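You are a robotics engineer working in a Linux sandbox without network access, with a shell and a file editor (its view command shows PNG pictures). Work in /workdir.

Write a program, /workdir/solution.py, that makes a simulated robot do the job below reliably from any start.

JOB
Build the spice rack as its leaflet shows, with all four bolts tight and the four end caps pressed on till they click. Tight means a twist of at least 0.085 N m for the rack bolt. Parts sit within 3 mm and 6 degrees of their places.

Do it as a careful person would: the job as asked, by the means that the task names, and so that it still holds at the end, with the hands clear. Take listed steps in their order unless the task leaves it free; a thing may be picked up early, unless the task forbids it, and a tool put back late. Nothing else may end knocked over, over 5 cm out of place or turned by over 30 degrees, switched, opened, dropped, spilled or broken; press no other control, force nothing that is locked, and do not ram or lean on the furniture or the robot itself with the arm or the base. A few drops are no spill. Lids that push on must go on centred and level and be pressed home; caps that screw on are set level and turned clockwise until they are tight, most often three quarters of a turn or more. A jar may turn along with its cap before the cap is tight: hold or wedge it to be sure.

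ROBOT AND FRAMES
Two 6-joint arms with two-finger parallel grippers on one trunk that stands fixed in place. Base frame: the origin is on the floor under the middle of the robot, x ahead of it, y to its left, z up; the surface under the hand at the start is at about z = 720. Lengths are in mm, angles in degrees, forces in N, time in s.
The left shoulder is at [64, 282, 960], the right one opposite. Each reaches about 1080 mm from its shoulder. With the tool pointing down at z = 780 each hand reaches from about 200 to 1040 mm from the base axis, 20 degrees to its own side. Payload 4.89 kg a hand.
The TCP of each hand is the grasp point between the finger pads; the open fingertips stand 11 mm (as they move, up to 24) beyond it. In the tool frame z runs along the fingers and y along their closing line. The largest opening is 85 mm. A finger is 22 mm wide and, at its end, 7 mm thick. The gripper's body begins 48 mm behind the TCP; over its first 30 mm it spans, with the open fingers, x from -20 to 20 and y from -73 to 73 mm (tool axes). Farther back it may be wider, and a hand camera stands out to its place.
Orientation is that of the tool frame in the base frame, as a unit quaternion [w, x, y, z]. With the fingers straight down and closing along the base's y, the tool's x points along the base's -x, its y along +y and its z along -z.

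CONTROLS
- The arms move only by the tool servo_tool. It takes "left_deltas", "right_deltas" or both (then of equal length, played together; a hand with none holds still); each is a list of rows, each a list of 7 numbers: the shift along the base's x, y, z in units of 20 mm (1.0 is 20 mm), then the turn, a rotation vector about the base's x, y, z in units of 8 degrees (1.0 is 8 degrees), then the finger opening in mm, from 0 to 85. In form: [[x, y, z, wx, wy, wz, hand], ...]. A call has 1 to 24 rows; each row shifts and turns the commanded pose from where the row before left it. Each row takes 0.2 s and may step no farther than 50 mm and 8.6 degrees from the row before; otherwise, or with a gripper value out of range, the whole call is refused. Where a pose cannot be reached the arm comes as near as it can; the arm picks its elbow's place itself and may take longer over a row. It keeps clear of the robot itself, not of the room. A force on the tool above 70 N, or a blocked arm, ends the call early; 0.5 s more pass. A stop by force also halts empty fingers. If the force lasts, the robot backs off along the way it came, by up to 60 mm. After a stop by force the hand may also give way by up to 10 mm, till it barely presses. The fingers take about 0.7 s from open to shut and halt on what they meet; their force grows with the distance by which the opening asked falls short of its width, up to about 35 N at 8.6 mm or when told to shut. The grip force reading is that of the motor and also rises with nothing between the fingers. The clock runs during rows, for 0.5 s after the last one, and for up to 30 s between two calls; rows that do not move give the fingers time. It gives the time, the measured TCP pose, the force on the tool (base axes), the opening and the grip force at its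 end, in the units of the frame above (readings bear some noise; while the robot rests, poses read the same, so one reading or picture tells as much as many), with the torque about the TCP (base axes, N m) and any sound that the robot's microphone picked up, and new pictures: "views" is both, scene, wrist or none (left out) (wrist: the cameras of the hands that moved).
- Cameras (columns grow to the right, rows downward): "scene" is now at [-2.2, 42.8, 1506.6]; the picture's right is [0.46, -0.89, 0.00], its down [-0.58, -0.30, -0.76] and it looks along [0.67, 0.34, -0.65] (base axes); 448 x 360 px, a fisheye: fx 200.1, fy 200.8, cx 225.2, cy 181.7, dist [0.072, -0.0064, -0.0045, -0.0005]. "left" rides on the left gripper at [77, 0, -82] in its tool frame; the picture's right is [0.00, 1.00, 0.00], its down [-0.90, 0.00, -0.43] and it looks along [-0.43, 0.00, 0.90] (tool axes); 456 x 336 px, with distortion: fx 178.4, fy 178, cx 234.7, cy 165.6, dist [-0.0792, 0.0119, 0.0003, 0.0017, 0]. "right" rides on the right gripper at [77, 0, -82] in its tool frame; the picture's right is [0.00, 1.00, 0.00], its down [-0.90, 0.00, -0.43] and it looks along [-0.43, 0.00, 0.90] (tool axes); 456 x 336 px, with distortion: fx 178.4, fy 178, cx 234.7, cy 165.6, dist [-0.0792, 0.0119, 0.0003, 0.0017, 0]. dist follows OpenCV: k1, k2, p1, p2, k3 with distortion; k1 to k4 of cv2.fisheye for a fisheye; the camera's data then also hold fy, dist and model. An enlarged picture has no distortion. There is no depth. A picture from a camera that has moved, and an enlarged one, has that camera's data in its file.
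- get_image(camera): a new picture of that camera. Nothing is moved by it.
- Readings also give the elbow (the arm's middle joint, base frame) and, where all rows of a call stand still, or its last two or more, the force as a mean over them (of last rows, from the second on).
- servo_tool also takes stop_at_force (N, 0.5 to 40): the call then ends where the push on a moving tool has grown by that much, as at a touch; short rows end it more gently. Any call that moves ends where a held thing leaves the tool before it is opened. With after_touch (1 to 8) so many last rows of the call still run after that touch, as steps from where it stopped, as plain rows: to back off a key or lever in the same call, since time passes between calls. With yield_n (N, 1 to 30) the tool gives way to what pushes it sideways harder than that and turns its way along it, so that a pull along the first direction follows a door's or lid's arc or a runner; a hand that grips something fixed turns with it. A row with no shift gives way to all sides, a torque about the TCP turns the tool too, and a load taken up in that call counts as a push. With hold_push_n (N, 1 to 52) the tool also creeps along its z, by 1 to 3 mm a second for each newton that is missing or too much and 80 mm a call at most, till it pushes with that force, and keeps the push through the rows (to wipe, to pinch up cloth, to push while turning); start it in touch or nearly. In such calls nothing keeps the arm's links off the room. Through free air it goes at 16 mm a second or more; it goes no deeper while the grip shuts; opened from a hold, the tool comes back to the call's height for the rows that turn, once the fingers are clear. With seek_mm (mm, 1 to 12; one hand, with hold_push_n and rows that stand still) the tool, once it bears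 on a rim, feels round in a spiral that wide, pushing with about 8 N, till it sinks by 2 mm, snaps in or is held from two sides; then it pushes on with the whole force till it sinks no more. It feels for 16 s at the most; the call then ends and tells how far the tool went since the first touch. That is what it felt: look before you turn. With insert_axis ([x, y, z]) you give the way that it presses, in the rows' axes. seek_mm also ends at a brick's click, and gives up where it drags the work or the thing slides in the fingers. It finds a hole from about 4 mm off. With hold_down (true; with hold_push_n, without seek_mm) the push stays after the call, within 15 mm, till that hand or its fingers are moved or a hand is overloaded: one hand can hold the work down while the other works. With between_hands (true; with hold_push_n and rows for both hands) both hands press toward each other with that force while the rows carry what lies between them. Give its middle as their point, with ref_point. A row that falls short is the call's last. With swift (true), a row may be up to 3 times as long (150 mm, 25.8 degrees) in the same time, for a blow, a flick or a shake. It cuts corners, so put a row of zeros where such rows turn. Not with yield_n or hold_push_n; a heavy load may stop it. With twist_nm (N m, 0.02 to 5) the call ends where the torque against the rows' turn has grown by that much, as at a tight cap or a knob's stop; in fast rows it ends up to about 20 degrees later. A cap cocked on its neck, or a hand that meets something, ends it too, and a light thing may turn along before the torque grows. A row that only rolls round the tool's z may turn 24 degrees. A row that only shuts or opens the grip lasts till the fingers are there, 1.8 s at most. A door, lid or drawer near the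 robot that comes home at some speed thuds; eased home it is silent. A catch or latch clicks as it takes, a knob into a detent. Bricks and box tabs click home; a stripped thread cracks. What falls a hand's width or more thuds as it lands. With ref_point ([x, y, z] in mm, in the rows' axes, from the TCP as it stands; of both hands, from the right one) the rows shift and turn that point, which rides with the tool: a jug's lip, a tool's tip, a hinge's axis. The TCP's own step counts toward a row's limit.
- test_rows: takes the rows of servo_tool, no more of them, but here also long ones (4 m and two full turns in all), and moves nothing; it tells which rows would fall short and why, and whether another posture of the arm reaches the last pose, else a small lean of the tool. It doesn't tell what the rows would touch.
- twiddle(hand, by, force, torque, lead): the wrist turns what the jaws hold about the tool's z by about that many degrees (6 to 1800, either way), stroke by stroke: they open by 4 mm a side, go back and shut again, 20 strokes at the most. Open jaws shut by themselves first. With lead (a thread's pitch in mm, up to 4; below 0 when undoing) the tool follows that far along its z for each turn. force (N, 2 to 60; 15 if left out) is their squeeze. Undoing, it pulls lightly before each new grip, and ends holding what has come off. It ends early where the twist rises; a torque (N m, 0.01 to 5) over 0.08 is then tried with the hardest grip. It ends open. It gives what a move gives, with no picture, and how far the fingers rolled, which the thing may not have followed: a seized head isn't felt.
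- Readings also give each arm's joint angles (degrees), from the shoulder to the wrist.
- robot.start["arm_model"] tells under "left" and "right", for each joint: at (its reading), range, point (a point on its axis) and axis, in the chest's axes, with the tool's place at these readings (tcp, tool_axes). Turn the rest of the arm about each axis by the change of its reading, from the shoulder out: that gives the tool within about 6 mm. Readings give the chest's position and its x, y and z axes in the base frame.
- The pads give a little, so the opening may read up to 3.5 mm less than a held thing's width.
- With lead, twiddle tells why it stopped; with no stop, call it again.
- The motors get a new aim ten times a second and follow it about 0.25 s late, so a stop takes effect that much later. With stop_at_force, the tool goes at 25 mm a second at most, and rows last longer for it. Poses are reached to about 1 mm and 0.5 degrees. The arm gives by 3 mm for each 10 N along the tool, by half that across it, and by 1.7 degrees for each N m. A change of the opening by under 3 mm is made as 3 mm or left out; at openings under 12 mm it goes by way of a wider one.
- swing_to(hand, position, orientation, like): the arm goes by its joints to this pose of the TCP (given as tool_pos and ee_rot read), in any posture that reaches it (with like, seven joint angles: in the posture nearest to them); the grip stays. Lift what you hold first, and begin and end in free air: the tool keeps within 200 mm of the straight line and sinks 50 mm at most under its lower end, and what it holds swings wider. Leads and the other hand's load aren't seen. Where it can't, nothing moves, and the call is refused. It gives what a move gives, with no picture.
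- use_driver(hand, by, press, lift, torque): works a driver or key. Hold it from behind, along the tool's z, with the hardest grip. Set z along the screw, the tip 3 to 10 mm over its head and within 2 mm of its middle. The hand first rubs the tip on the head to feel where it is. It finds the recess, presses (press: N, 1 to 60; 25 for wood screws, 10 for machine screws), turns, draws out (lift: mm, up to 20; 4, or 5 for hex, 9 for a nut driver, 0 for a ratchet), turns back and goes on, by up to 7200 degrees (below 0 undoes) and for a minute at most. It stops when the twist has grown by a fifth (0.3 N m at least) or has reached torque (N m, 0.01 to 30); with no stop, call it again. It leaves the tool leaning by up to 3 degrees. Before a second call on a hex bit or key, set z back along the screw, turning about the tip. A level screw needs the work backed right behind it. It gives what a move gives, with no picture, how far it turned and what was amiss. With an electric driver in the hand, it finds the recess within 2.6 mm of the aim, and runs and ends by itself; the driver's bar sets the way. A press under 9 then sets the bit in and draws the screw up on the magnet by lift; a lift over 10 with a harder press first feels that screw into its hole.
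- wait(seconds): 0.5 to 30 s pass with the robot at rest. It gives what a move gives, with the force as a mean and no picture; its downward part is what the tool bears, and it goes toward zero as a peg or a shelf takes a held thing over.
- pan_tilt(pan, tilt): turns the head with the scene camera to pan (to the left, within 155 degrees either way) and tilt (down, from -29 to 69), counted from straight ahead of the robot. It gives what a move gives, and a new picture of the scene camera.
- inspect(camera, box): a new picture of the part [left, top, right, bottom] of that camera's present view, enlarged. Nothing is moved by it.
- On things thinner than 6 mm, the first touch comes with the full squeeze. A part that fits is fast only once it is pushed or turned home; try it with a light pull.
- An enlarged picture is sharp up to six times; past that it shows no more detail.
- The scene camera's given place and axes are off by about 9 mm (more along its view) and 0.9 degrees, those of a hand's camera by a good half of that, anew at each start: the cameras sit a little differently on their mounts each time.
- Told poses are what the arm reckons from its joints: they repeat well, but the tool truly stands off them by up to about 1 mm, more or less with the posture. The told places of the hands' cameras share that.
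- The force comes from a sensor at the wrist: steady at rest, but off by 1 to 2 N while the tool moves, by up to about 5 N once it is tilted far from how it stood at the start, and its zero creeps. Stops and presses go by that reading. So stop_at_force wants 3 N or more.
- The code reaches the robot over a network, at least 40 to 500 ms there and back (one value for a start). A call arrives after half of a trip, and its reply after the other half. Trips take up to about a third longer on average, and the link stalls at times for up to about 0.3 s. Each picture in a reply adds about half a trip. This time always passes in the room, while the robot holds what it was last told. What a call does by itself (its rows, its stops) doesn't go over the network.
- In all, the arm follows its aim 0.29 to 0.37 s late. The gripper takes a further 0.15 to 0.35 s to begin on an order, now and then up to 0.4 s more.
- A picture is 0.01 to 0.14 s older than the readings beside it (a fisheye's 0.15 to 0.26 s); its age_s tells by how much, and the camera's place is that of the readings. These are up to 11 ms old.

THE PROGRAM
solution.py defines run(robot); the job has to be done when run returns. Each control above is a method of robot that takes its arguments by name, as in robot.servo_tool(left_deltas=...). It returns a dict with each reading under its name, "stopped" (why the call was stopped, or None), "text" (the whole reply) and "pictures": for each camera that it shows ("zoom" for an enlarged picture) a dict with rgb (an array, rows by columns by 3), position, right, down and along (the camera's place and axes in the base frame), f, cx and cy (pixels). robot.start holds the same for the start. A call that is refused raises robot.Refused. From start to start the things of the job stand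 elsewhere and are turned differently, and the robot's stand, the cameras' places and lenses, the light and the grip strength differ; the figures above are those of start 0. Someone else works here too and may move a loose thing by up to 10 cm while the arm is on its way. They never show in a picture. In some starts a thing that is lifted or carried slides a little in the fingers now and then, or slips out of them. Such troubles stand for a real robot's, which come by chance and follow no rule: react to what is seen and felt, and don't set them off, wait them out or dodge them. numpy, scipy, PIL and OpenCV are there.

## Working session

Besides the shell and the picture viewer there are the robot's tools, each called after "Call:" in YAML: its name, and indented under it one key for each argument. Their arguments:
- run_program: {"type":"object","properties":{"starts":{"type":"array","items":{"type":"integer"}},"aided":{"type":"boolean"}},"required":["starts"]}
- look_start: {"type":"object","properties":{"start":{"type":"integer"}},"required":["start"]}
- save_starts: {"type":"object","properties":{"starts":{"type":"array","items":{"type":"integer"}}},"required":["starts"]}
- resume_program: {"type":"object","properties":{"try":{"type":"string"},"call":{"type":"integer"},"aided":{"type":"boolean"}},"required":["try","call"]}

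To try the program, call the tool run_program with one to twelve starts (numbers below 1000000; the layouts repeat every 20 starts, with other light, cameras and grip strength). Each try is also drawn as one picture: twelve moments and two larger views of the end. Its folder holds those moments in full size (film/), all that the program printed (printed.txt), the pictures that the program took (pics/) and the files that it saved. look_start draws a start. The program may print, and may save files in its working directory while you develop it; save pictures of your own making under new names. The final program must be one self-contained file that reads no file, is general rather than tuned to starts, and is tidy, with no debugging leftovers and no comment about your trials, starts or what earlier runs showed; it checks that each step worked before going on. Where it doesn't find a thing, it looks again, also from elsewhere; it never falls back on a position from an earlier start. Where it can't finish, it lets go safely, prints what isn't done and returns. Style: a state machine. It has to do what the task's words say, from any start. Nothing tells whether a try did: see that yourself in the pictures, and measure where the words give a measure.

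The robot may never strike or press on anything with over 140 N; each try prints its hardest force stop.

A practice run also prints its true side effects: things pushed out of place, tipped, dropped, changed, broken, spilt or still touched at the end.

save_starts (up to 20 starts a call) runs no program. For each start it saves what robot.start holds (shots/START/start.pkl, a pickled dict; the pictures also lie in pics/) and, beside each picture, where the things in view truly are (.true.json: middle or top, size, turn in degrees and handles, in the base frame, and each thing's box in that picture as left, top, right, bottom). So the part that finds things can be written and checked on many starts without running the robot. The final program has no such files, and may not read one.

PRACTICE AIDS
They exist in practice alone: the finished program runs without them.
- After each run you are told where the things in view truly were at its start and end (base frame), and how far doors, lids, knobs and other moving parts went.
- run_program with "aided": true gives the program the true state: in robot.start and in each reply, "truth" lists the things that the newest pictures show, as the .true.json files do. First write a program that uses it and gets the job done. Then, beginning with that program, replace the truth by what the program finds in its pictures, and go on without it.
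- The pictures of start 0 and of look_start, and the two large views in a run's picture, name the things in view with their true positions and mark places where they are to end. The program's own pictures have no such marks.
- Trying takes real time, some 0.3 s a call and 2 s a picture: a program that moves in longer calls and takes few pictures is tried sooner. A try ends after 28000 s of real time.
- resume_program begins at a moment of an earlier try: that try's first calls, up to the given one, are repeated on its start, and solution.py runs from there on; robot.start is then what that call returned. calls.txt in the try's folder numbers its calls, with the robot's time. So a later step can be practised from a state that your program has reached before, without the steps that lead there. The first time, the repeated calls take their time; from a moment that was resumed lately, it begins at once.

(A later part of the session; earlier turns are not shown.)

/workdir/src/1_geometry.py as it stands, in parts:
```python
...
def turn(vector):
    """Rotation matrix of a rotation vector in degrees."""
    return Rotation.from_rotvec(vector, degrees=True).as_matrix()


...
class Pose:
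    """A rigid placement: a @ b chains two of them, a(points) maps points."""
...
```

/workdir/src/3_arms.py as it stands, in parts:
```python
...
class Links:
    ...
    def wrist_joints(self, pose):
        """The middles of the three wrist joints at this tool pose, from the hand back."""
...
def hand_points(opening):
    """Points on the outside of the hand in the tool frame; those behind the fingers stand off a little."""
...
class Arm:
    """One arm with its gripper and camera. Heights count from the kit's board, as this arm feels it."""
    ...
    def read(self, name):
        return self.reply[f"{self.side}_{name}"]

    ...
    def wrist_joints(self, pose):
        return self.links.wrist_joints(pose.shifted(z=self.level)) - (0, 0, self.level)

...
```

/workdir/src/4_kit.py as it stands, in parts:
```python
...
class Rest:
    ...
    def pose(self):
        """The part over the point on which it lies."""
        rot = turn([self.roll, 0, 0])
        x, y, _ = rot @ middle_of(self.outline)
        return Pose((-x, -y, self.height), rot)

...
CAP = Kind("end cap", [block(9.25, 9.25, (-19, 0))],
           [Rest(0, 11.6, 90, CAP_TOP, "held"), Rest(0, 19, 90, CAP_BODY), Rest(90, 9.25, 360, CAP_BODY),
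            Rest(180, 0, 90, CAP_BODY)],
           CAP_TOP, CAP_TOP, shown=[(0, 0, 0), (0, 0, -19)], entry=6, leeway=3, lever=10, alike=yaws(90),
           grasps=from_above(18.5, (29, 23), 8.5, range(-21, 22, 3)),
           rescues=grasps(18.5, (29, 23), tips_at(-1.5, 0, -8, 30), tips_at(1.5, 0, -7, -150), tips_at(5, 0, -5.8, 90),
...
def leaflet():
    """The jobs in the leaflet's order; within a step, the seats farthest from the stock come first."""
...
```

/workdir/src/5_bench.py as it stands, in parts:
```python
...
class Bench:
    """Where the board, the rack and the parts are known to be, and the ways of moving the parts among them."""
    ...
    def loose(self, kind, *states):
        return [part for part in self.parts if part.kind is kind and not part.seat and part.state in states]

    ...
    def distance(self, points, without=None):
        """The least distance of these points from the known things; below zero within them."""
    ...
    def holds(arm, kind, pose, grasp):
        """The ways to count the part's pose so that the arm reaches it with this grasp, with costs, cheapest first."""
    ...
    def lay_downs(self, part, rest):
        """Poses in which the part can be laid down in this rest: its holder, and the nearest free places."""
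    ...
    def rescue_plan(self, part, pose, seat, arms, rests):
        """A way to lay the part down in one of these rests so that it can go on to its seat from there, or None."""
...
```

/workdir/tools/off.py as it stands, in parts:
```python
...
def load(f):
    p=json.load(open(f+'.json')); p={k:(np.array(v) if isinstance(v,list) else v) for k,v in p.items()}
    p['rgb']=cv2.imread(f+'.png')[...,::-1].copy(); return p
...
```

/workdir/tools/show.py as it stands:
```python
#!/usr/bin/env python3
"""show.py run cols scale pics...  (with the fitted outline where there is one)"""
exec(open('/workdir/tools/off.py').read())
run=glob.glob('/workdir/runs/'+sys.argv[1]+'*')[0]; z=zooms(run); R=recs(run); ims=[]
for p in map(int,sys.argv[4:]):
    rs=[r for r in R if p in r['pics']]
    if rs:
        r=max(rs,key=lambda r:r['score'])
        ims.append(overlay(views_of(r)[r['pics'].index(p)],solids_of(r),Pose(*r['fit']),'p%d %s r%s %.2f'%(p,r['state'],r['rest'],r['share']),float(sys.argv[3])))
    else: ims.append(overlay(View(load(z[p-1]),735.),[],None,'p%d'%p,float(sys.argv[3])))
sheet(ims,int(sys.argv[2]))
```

```bash
cd /workdir && cat > /tmp/pl.py <<'E'
exec(open('/workdir/tools/off.py').read())
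import time
st=pickle.load(open('/workdir/shots/4/start.pkl','rb'))
class R: start=st
arms=[Arm(R,'right'),Arm(R,'left')]
def bench_at(c,upto):
    b=Bench(Pose((*c,0))); jobs=[j for j in leaflet() if j.action=='fit']
    for j in jobs[:upto]: b.loose(j.kind,'stock')[0].seat=j.seat
    return b,jobs[upto]
def case(c,upto,pos,h,ri):
    b,j=bench_at(c,upto); p=b.loose(j.kind,'stock')[0]; rest=j.kind.rests[ri]
    p.pose=Pose(pos,turn([0,0,h])@rest.pose.rot); p.rest=rest; p.state='astray'
    return b,j,p
if __name__=='__main__':
  for args in (((710,-20),7,(650.92,-354.87,6.2),30.1,1),((710,30),8,(701.87,-97.51,139.2),-67.4,1),((710,-20),14,(593.29,-345.75,9.25),-172.7,2)):
    b,j,p=case(*args); print(args)
    for g in j.kind.rescues:
        for arm in arms[:1]:
            H=b.holds(arm,j.kind,p.pose,g)
            print('  ',g.tool.pos,'tilt %.0f'%g.tool.tilt,g.opening,[('y%.0f t%.0f'%((h@g.tool).yaw,(h@g.tool).tilt),'%.1f'%b.distance((h@g.tool)(hand_points(round(g.opening))),p),'%.0f'%b.distance(arm.wrist_joints(h@g.tool),p)) for c,h in H[:3]])
    for rest in j.kind.rests: print('  lay',[(q.pos.round(),round(q.heading)) for q in b.lay_downs(p,rest)][:8])
    t=time.time(); print(b.rescue_plan(p,p.pose,b.rack@j.seat,arms,j.kind.rests),time.time()-t)
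E
python3 /tmp/pl.py | cut -c1-330; grep -v -e settled -e pattern -e ' rack True' -e heard -e 'examine.*False' runs/028_start32/log.txt | awk '$1>2950' | cut -c1-175 | grep -v hold | head -50
```

```text
((710, -20), 7, (650.92, -354.87, 6.2), 30.1, 1)
   [-15.34   0.    14.7 ] tilt 25 20 [('y-60 t52', '-5.4', '139'), ('y-56 t53', '-7.3', '136'), ('y-63 t53', '-15.7', '125')]
   [-18.98   0.     1.4 ] tilt 77 20 [('y-60 t0', '-3.7', '165'), ('y-56 t15', '-4.5', '157'), ('y-63 t15', '-5.3', '147')]
   [18.98  0.    1.4 ] tilt 77 20 [('y107 t44', '-27.1', '92'), ('y99 t58', '-27.4', '43')]
   [-15.34   0.    14.7 ] tilt 25 14 [('y-60 t52', '-5.1', '139'), ('y-56 t53', '-5.9', '136'), ('y-63 t53', '-15.6', '125')]
   [-18.98   0.     1.4 ] tilt 77 14 [('y-60 t0', '-2.2', '165'), ('y-56 t15', '-2.9', '157'), ('y-63 t15', '-5.3', '147')]
   [18.98  0.    1.4 ] tilt 77 14 [('y107 t44', '-27.1', '92'), ('y99 t58', '-27.4', '43')]
  lay [(array([ 585., -385.,   28.]), 0)]
  lay [(array([ 710., -388.,    6.]), 0), (array([ 718., -380.,    6.]), 90), (array([ 710., -372.,    6.]), 180), (array([ 702., -380.,    6.]), -90), (array([ 800., -418.,    6.]), 0), (array([ 808., -410.,    6.]), 90), (array([ 800., -402.,    6.]), 180), (array([ 792., -410.,    6.]), -90)]
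  lay []
None 1.3364572525024414
((710, 30), 8, (701.87, -97.51, 139.2), -67.4, 1)
   [-15.34   0.    14.7 ] tilt 25 20 []
   [-18.98   0.     1.4 ] tilt 77 20 []
   [18.98  0.    1.4 ] tilt 77 20 [('y23 t0', '1.0', '215'), ('y19 t15', '-3.2', '192'), ('y26 t15', '-3.2', '222')]
   [-15.34   0.    14.7 ] tilt 25 14 []
   [-18.98   0.     1.4 ] tilt 77 14 []
   [18.98  0.    1.4 ] tilt 77 14 [('y23 t0', '1.0', '215'), ('y19 t15', '-2.5', '192'), ('y26 t15', '-2.5', '222')]
  lay [(array([ 620., -335.,   28.]), 0)]
  lay [(array([620., -98.,   6.]), 0), (array([620., -82.,   6.]), 180), (array([800., -98.,   6.]), 0), (array([800., -82.,   6.]), 180), (array([800.,  -8.,   6.]), 0), (array([800.,   8.,   6.]), 180), (array([590.,  22.,   6.]), 0), (array([598.,  30.,   6.]), 90)]
  lay []
Plan(arm=<__main__.Arm object at 0x7f8cf0898590>, part=Part(kind=Kind(name='bolt', boxes=[array([[-5., -5., -6.],
       [-5., -5.,  0.],
       [-5.,  5., -6.],
       [-5.,  5.,  0.],
       [ 5., -5., -6.],
       [ 5., -5.,  0.],
       [ 5.,  5., -6.],
       [ 5.,  5.,  0.]]), array([[ -3.,  -3., -17.],
       [ -3.,  -3.,  -6.],
       [ -3.,   3., -17.],
       [ -3.,   3.,  -6.],
       [  3.,  -3., -17.],
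       [  3.,  -3.,  -6.],
       [  3.,   3., -17.],
       [  3.,   3.,  -6.]])], rests=[Rest(roll=0, height=6, period=1, outline=[<__main__.Solid object at 0x7f8cf0b6b540>], use='held'), Rest(roll=77, height=6.2, period=360, outline=[<__main__.Solid object at 0x7f8cf080d7d0>, <__main__.Solid object at 0x7f8cf080d4d0>], use='bare'), Rest(roll=180, height=0, period=1, outline=[<__
((710, -20), 14, (593.29, -345.75, 9.25), -172.7, 2)
   [-13.5    0.    12.78] tilt 30 29 [('y97 t60', '-7.2', '86')]
   [ 13.5    0.   -27.78] tilt 150 29 [('y-83 t60', '-4.5', '144')]
   [-19.    0.   -5.8] tilt 90 29 [('y97 t0', '-0.1', '168')]
   [19.   0.  -5.8] tilt 90 29 [('y-83 t0', '-0.1', '168')]
   [ -0.   0. -27.] tilt 180 29 []
   [-13.5    0.    12.78] tilt 30 23 [('y97 t60', '-7.0', '86')]
   [ 13.5    0.   -27.78] tilt 150 23 [('y-83 t60', '-4.7', '144')]
   [-19.    0.   -5.8] tilt 90 23 [('y97 t0', '0.2', '168')]
   [19.   0.  -5.8] tilt 90 23 [('y-83 t0', '0.2', '168')]
   [ -0.   0. -27.] tilt 180 23 []
  lay [(array([ 555., -322.,   22.]), 0)]
  lay [(array([ 560., -260.,   19.]), 0), (array([ 560., -260.,   19.]), 90), (array([ 560., -260.,   19.]), 180), (array([ 560., -260.,   19.]), -90), (array([ 650., -260.,   19.]), 0), (array([ 650., -260.,   19.]), 90), (array([ 650., -260.,   19.]), 180), (array([ 650., -260.,   19.]), -90)]
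  lay [(array([ 560., -270.,    9.]), 0), (array([ 570., -260.,    9.]), 90), (array([ 560., -250.,    9.]), 180), (array([ 550., -260.,    9.]), -90), (array([ 650., -270.,    9.]), 0), (array([ 660., -260.,    9.]), 90), (array([ 650., -250.,    9.]), 180), (array([ 640., -260.,    9.]), -90)]
  lay [(array([ 560., -260.,    0.]), 0), (array([ 560., -260.,    0.]), 90), (array([ 560., -260.,    0.]), 180), (array([ 560., -260.,    0.]), -90), (array([ 650., -260.,    0.]), 0), (array([ 650., -260.,    0.]), 90), (array([ 650., -260.,    0.]), 180), (array([ 650., -260.,    0.]), -90)]
None 0.9679431915283203
2952 #1649   measure end cap p428 [ 0.78 -0.22  0.  ] h1.44 share 0.64 T-d [-1.1  0.1  3.4] yaw -89.0 tilt 29
2958 #1652   touch 6.20
2960 #1653 TROUBLE in check_seat the end cap stands 6 mm over its seat
2963 #1655 JOB fit end cap [  50.  -135.   180.9] attempt 4
2963 #1655   find_missing
3120 #1749 TROUBLE in find_missing a end cap is not found
3124 #1751 JOB fit end cap [  50.  -135.   180.9] attempt 5
3133 #1757   measure end cap p477 [-0.26  0.34  0.  ] h0.07 share 1.00 T-d [0.1 0.3 0.3] yaw -90.0 tilt 0
3133 #1757   plan right o29 c0 y1 t0 s320 y0 t0 s125 cpu 173
3154 #1769 TROUBLE in insert the right arm did not get to [ 761. -104.  207.]
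3169 #1777     feel True gap 0.1 o 18.9 F [1.3, -0.4, 0.8] T [0.07, 0.09, 0.02]
3172 #1779 JOB fit end cap [  50.  -135.   180.9] attempt 6
3183 #1785   measure end cap p481 [-0.29 -0.38  0.  ] h0.46 share 1.00 T-d [-0.6  0.7  0.3] yaw -89.0 tilt 0
3183 #1785   plan right o29 c0 y1 t0 s320 y0 t0 s126 cpu 173
3198 #1793 TROUBLE in insert the right arm did not get to [ 762. -104.  207.]
3209 #1798     feel True gap 0.8 o 18.9 F [1.8, 0.0, 1.8] T [0.02, 0.15, 0.01]
3212 #1800 JOB fit end cap [  50.  -135.   180.9] attempt 7
3223 #1806   measure end cap p485 [ 0.65 -0.65  0.  ] h0.51 share 1.00 T-d [-0.2  0.4  0.3] yaw -89.0 tilt 0
3223 #1806   plan right o29 c0 y2 t0 s320 y0 t0 s126 cpu 173
3240 #1815 TROUBLE in insert the right arm did not get to [ 761. -104.  207.]
3249 #1819     feel True gap -0.3 o 18.9 F [0.1, -0.2, 1.9] T [0.04, -0.11, 0.02]
3252 #1821 JOB fit end cap [  50.  -135.   180.9] attempt 8
3263 #1827   measure end cap p489 [-0.7   0.31  0.  ] h0.62 share 1.00 T-d [0.5 0.1 0.3] yaw -88.0 tilt 0
3263 #1827   plan right o29 c0 y2 t0 s320 y0 t0 s126 cpu 173
3280 #1836 TROUBLE in insert the right arm did not get to [ 760. -104.  208.]
3289 #1840     feel True gap -0.1 o 18.9 F [1.4, -0.8, 2.1] T [0.11, 0.1, 0.03]
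3293 #1842 JOB fit end cap [  50.  -135.   180.9] attempt 9
3303 #1848   measure end cap p493 [0.38 0.11 0.  ] h0.73 share 1.00 T-d [ 0.1 -0.   0.3] yaw -87.0 tilt 0
3303 #1848   plan right o29 c0 y3 t0 s320 y0 t0 s125 cpu 173
3322 #1858 TROUBLE in insert the right arm did not get to [ 762. -104.  207.]
3336 #1866     feel True gap 2.0 o 18.9 F [2.2, -0.6, 1.2] T [0.14, 0.13, 0.04]
3340 #1868 JOB fit end cap [  50.  -135.   180.9] attempt 10
3351 #1874   measure end cap p497 [-0.26 -0.32  0.  ] h0.27 share 1.00 T-d [0.3 0.3 0.3] yaw -87.0 tilt 0
3351 #1874   plan right o29 c0 y3 t0 s320 y0 t0 s126 cpu 174
3371 #1885 TROUBLE in insert the right arm did not get to [ 761. -104.  207.]
3380 #1889     feel True gap -0.3 o 18.9 F [0.8, -0.6, 1.7] T [0.1, -0.02, 0.02]
3383 #1891 JOB fit end cap [  50.  -135.   180.9] attempt 11
3394 #1897   measure end cap p501 [0.14 0.28 0.  ] h0.66 share 1.00 T-d [0.2 0.  0.3] yaw -87.0 tilt 0
3394 #1897   plan right o29 c0 y4 t0 s320 y0 t0 s125 cpu 174
3411 #1906 TROUBLE in insert the right arm did not get to [ 762. -104.  208.]
3422 #1912     feel True gap 6.0 o 18.9 F [1.6, 0.8, 1.0] T [0.02, 0.26, 0.03]
3430 #1917     feel True gap 6.4 o 18.9 F [0.6, -0.7, 1.2] T [0.09, 0.2, 0.01]
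3442 #1924     feel True gap 1.3 o 18.9 F [2.5, -0.3, 2.1] T [0.07, 0.15, 0.02]
3445 #1926 JOB fit end cap [  50.  -135.   180.9] attempt 12
3456 #1932   measure end cap p505 [0.14 0.03 0.  ] h0.23 share 1.00 T-d [0.1 1.  0.3] yaw -86.0 tilt 0
3456 #1932   plan right o29 c0 y4 t0 s320 y0 t0 s125 cpu 174
3472 #1940 TROUBLE in insert the right arm did not get to [ 761. -104.  207.]
3486 #1948     feel True gap -0.1 o 18.9 F [2.3, -0.2, 2.1] T [0.16, 0.3, 0.02]
3489 #1950 JOB fit end cap [  50.  -135.   180.9] attempt 13
3500 #1956   measure end cap p509 [-0.11  0.03  0.  ] h0.85 share 1.00 T-d [0.2 0.9 0.3] yaw -86.0 tilt 0
```

```bash
cd /workdir && python3 tools/show.py 028_start32 4 0.8 252 253 254 255 114 115 116 117 132 133 134 135
```

```text
(no output)
```

View /tmp/m.png

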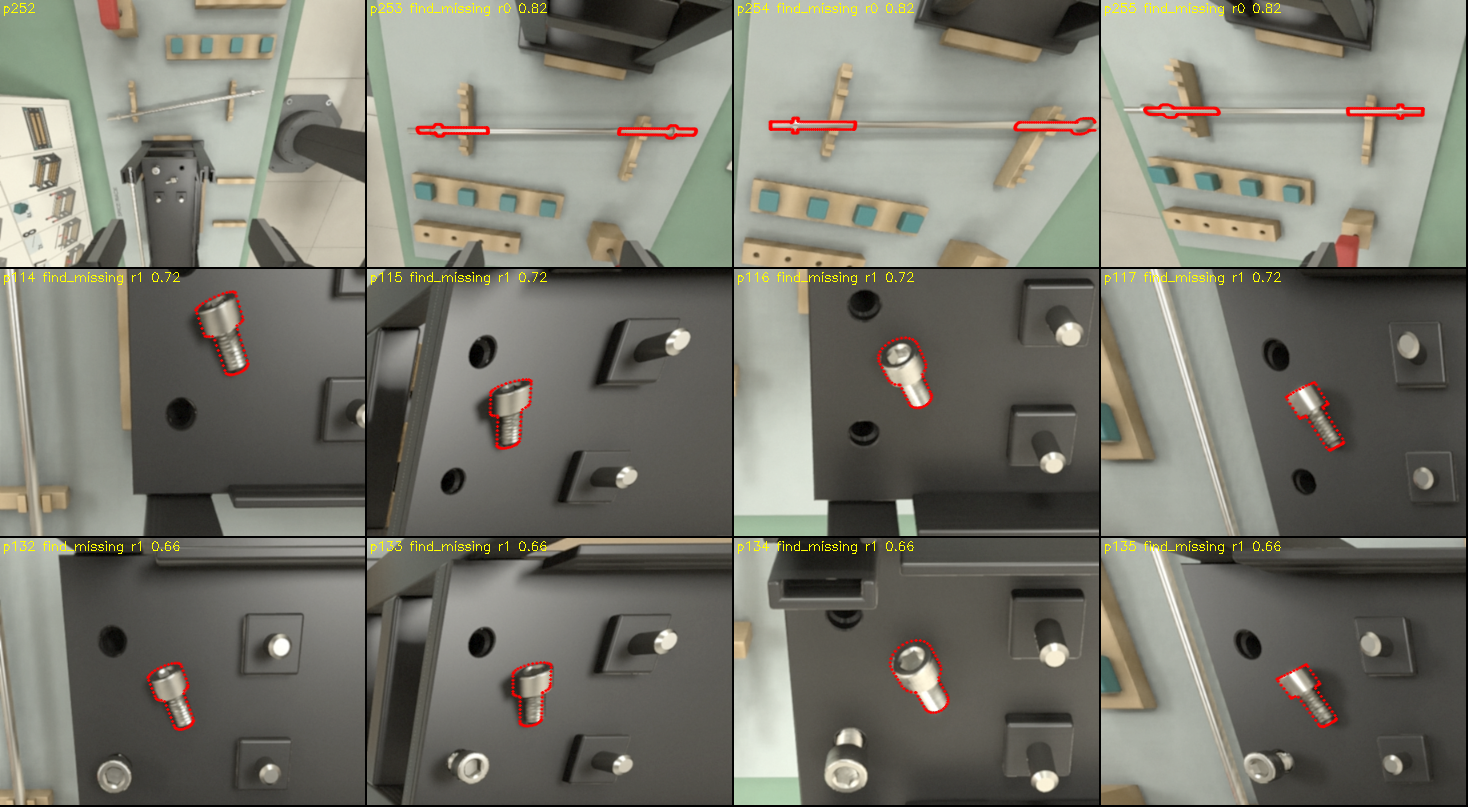

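```bash
cd /workdir && grep -v -e settled -e ' rack True' runs/028_start32/log.txt | awk '$1>2780 && $1<3000' | cut -c1-175 | grep -v -e 'gap 1[23]' | head -60; grep -v -e settled -e ' rack True' runs/028_start32/log.txt | awk '$1>3640' | cut -c1-175 | grep -v pattern | tail -32
```

```text
2783 #1549 JOB fit end cap [-50.  135.  180.9] attempt 15
2794 #1555   measure end cap p408 [-0.21  0.26  0.  ] h-0.23 share 1.00 T-d [-0.2 -0.2  0.3] yaw -86.0 tilt 0
2794 #1555   plan right o29 c0 y4 t0 s367 y0 t0 s58 cpu 147
2811 #1563   hold p409 [0.31 0.   0.  ] share 0.85 raw [0.31 0.   0.  ] T-d [-0.5  0.1  1. ] yaw -90.0 tilt 0
2815 #1567   hold p410 [-0.26  0.   -0.  ] share 0.86 raw [-0.26  0.   -0.  ] T-d [-0.4  0.5  0.5] yaw -90.0 tilt 0
2822 #1572   hold p411 [ 0.31 -0.    0.  ] share 0.82 raw [ 0.31 -0.    0.  ] T-d [-0.2  0.5  0.7] yaw -90.0 tilt 0
2829 #1578   hold p412 [-0.53  0.   -0.  ] share 0.86 raw [-0.53  0.   -0.  ] T-d [-0.7  0.1  0.9] yaw -90.0 tilt 0
2834 #1582   hold p413 [ 0.38 -0.    0.  ] share 0.85 raw [ 0.38 -0.    0.  ] T-d [ 0.  -0.2  0.8] yaw -90.0 tilt 0
2838 #1584     feel True gap 15.1 o 18.9 F [0.2, -0.4, 2.4] T [0.07, -0.05, 0.03]
2839 #1586   hold p414 [-0.05 -0.   -0.  ] share 0.86 raw [-0.05 -0.   -0.  ] T-d [-0.6 -0.2  0.2] yaw -90.0 tilt 0
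2844 #1590   hold p415 [ 0.05 -0.    0.  ] share 0.93 raw [ 0.05 -0.    0.  ] T-d [-0.6  0.2  0.5] yaw -90.0 tilt 0
2850 #1594 TROUBLE in insert the end cap does not go into its place
2865 #1601     feel True gap 2.6 o 18.9 F [0.9, -0.4, 1.0] T [0.04, 0.08, 0.03]
2868 #1603 JOB fit end cap [-50.  135.  180.9] attempt 17
2868 #1603   finish
2868 #1603 GAVE UP end cap
2868 #1603 JOB fit end cap [  50.  -135.   180.9] attempt 1
2879 #1609   measure end cap p418 [ 0.21 -0.03  0.  ] h0.79 share 1.00 T-d [-0.4  0.8  0.3] yaw -86.0 tilt 0
2879 #1609   plan right o29 c0 y5 t0 s367 y-0 t0 s126 cpu 147
2894 #1617 DROP end cap from 98 [ 603.38 -272.83   22.  ]
2896 #1618     ['heard: thud']
2898 #1619 TROUBLE in carry dropped on purpose
2898 #1619     at [ 603.4 -273.4  135. ] h-175.41 from [ 603.38 -272.83   22.  ] to [ 760.85 -104.08  180.9 ]
2901 #1621 JOB fit end cap [  50.  -135.   180.9] attempt 2
2901 #1621   find_missing
2904 #1623   measure end cap p419 [-0.11 -0.31  0.  ] h0.00 share 1.00 T-d [-0.1  0.7  0.3] yaw -90.0 tilt 0
2907 #1625   measure end cap p420 [-0.05  0.26  0.  ] h-0.23 share 1.00 T-d [-47.9   0.5   0.3] yaw -90.0 tilt 0
2910 #1627       pattern p421 r16 0.86[ 606. -273.]
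2910 #1627       pattern p421 r16 0.89[ 605. -273.]
2910 #1627       pattern p421 r16 0.81[ 605. -283.]
2910 #1627       pattern p421 r16 0.89[ 605. -273.]
2918 #1631   examine p423 True {1: '1.34/0.72', 0: '1.36/0.71'} [ 603.97 -273.18   25.07] h87.65 rest 0 tilt 0.0 T-d [0.  0.2 1.2] yaw -91.0 tilt 26 cpu 149
2918 #1631 JOB fit end cap [  50.  -135.   180.9] attempt 3
2930 #1637   measure end cap p426 [ 0.21 -1.33  0.  ] h0.53 share 0.79 T-d [-1.3  0.   1.2] yaw -91.0 tilt 26
2930 #1637   plan right o29 c0 y-2 t0 s365 y0 t0 s126 cpu 149
2943 #1643   hold p427 [-1.49  0.   -0.01] share 0.60 raw [-1.49  0.   -0.01] T-d [-0.8 -0.1  1.5] yaw -90.0 tilt 26
2947 #1645     feel True gap 1.9 o 19.2 F [1.2, -0.7, 1.8] T [0.07, 0.11, 0.02]
2952 #1649   measure end cap p428 [ 0.78 -0.22  0.  ] h1.44 share 0.64 T-d [-1.1  0.1  3.4] yaw -89.0 tilt 29
2958 #1652   touch 6.20
2960 #1653 TROUBLE in check_seat the end cap stands 6 mm over its seat
2963 #1655 JOB fit end cap [  50.  -135.   180.9] attempt 4
2963 #1655   find_missing
2965 #1657       pattern p429 r16 0.81[ 761. -104.]
2965 #1657       pattern p429 r16 0.83[ 761. -104.]
2965 #1657       pattern p429 r16 0.76[ 761. -113.]
2965 #1657       pattern p429 r16 0.83[ 761. -104.]
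2971 #1663   examine p432 False {1: '0.95/0.61', 0: '0.94/0.60'} [ 761.32 -103.93  180.9 ] cpu 152
2975 #1665       pattern p433 r70 0.53[782. -73.] 0.52[ 828. -112.] 0.51[827. -72.]
2975 #1665       pattern p433 r70 0.53[781. -74.] 0.52[ 827. -112.] 0.52[826. -73.]
2975 #1665       pattern p433 r70 0.54[791. -71.] 0.51[ 817. -112.] 0.51[816. -72.]
2975 #1665       pattern p433 r70 0.53[781. -74.] 0.52[ 827. -112.] 0.52[826. -73.]
2978 #1667       pattern p434 r16 0.31[766. -57.]
2978 #1667       pattern p434 r16 0.32[766. -57.]
2978 #1667       pattern p434 r16 0.32[775. -57.]
2978 #1667       pattern p434 r16 0.32[766. -57.]
2978 #1667   examine p434 False {} [790.7  -71.43  15.25] cpu 152
2981 #1669       pattern p435 r16 0.05[813. -96.]
2981 #1669       pattern p435 r16 0.05[812. -96.]
2981 #1669       pattern p435 r16 0.05[ 817. -104.]
2981 #1669       pattern p435 r16 0.05[812. -96.]
3646 #2035     feel True gap -0.3 o 18.9 F [1.6, -1.1, 1.6] T [0.16, 0.17, 0.02]
3649 #2037 JOB fit end cap [  50.  -135.   180.9] attempt 17
3649 #2037   finish
3649 #2037 GAVE UP end cap
3649 #2037 JOB fit end cap [ -50.  -135.   180.9] attempt 1
3660 #2043   measure end cap p521 [0.09 0.   0.  ] h0.43 share 1.00 T-d [-0.1  0.9  0.3] yaw -84.0 tilt 0
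3660 #2043   plan right o29 c0 y6 t0 s320 y0 t0 s212 cpu 175
3672 #2049 DROP end cap from 93 [ 651.07 -272.86   22.  ]
3676 #2051 TROUBLE in carry dropped on purpose
3676 #2051     at [ 653.  -275.5  130.3] h-173.81 from [ 651.07 -272.86   22.  ] to [ 661.52 -103.92  180.9 ]
3679 #2053 JOB fit end cap [ -50.  -135.   180.9] attempt 2
3679 #2053   find_missing
3681 #2055   measure end cap p522 [ 0.05 -0.14  0.  ] h0.23 share 1.00 T-d [-28.9 100.6  -3.7] yaw 109.0 tilt 90
3691 #2061   examine p525 False {1: '0.15/0.05', 0: '0.13/0.06'} [ 651.07 -272.86   22.  ] cpu 176
3706 #2069   examine p529 False {0: '0.21/0.16', 1: '0.20/0.15'} [ 602.62 -282.35   15.25] cpu 178
3718 #2075   examine p532 False {1: '0.14/0.04', 0: '0.12/0.03'} [ 639.58 -272.41   15.25] cpu 180
3734 #2085   examine p537 True {1: '1.17/0.84', 0: '1.06/0.66'} [ 678.4  -169.22    9.25] h108.86 rest 2 tilt 90.0 T-d [ 0.4  0.2 -0.2] yaw 109.0 tilt 90 cpu 182
3734 #2085 JOB fit end cap [ -50.  -135.   180.9] attempt 3
3745 #2091   measure end cap p540 [-0.16  0.08  0.  ] h0.23 share 1.00 T-d [-28.8 100.5  -3.7] yaw 109.0 tilt 90
3745 #2091   plan right o29 c0 y0 t0 s272 y0 t0 s212 cpu 183
3758 #2097   hold p541 [0.62 0.   0.  ] share 1.00 raw [0.62 0.   0.  ] T-d [ 98.6  -0.7 -31.1] yaw -89.0 tilt 0
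3767 #2102     feel True gap -0.5 o 18.9 F [1.5, -1.2, 0.5] T [0.13, 0.12, 0.02]
3772 #2106   measure end cap p542 [-0.17 -0.19  0.  ] h0.43 share 1.00 T-d [99.6  0.1 -0.6] yaw -89.0 tilt 0
3772 #2106   finish
3777 #2107 END jobs left 0 cpu 183
```

```bash
cd /workdir && cat > /tmp/q.py <<'E'
exec(open('/tmp/pl.py').read().split("if __name__")[0])
for args in (((710,-20),15,(650,-260,9.25),h,2) for h in (0,90,180,270)):
    b,j,p=case(*args); print(args)
    for g in j.kind.rescues[:1]+j.kind.rescues[5:6]:
        for arm in arms[:1]:
            H=b.holds(arm,j.kind,p.pose,g)
            print('  ',g.opening,[('y%.0f t%.0f'%((h@g.tool).yaw,(h@g.tool).tilt),'%.1f'%b.distance((h@g.tool)(hand_points(round(g.opening))),p),'%.0f'%b.distance(arm.wrist_joints(h@g.tool),p)) for c,h in H[:3]])
            H=b.holds(arm,j.kind,p.home,g)
            print('  home',g.opening,[('y%.0f t%.0f'%((h@g.tool).yaw,(h@g.tool).tilt),'%.1f'%b.distance((h@g.tool)(hand_points(round(23.5))),p),'%.0f'%b.distance(arm.wrist_joints(h@g.tool),p)) for c,h in H[:3]])
b,j,p=case((710,-20),15,(650,-260,9.25),90,2)
g=CAP.rescues[0]
for h in (0,90,180,270):
  for al in CAP.alike:
    t=Pose((0,0,9.25),turn([0,0,h])@CAP.rests[2].pose.rot)@al@g.tool
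    if t.tilt<64:
        P=t(hand_points(29)); k=P[:,2].argmin(); print(h,round(t.yaw),round(t.tilt),P[k],hand_points(29)[k], 'cam z',t((77,0,-82))[2])
E
python3 /tmp/q.py | cut -c1-250
```

```text
((710, -20), 15, (650, -260, 9.25), 0, 2)
   29 [('y-90 t60', '1.0', '95')]
  home 29 [('y-0 t30', '-1.7', '179'), ('y90 t30', '-1.7', '142'), ('y-90 t30', '-1.7', '76')]
   23 [('y-90 t60', '0.8', '95')]
  home 23 [('y-0 t30', '-1.7', '179'), ('y90 t30', '-1.7', '142'), ('y-90 t30', '-1.7', '76')]
((710, -20), 15, (650, -260, 9.25), 90, 2)
   29 [('y-0 t60', '-6.6', '44')]
  home 29 [('y-0 t30', '-1.7', '179'), ('y90 t30', '-1.7', '142'), ('y-90 t30', '-1.7', '76')]
   23 [('y-0 t60', '-6.3', '44')]
  home 23 [('y-0 t30', '-1.7', '179'), ('y90 t30', '-1.7', '142'), ('y-90 t30', '-1.7', '76')]
((710, -20), 15, (650, -260, 9.25), 180, 2)
   29 [('y90 t60', '-7.9', '9')]
  home 29 [('y-0 t30', '-1.7', '179'), ('y90 t30', '-1.7', '142'), ('y-90 t30', '-1.7', '76')]
   23 [('y90 t60', '-7.9', '9')]
  home 23 [('y-0 t30', '-1.7', '179'), ('y90 t30', '-1.7', '142'), ('y-90 t30', '-1.7', '76')]
((710, -20), 15, (650, -260, 9.25), 270, 2)
   29 []
  home 29 [('y-0 t30', '-1.7', '179'), ('y90 t30', '-1.7', '142'), ('y-90 t30', '-1.7', '76')]
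   23 []
  home 23 [('y-0 t30', '-1.7', '179'), ('y90 t30', '-1.7', '142'), ('y-90 t30', '-1.7', '76')]
0 -90 60 [21.5   1.99  1.52] [-11.    21.5   23.41] cam z 130.4339560914018
90 0 60 [-1.99 21.5   1.52] [-11.    21.5   23.41] cam z 130.4339560914018
180 90 60 [-21.5   -1.99   1.52] [-11.    21.5   23.41] cam z 130.4339560914018
270 180 60 [  1.99 -21.5    1.52] [-11.    21.5   23.41] cam z 130.4339560914018
```

```bash
cd /workdir && python3 tools/show.py 028_start24 4 0.75 164 165 166 167 193 194 195 196 && cp /tmp/m.png /tmp/m1.png && python3 tools/show.py 028_start32 4 0.75 421 422 423 426 429 430 431 432 && python3 -c "
import cv2,numpy as np
a,b=cv2.imread('/tmp/m1.png'),cv2.imread('/tmp/m.png'); w=min(a.shape[1],b.shape[1]); cv2.imwrite('/tmp/m.png',np.vstack([a[:,:w],b[:,:w]]))"
```

```text
(no output)
```

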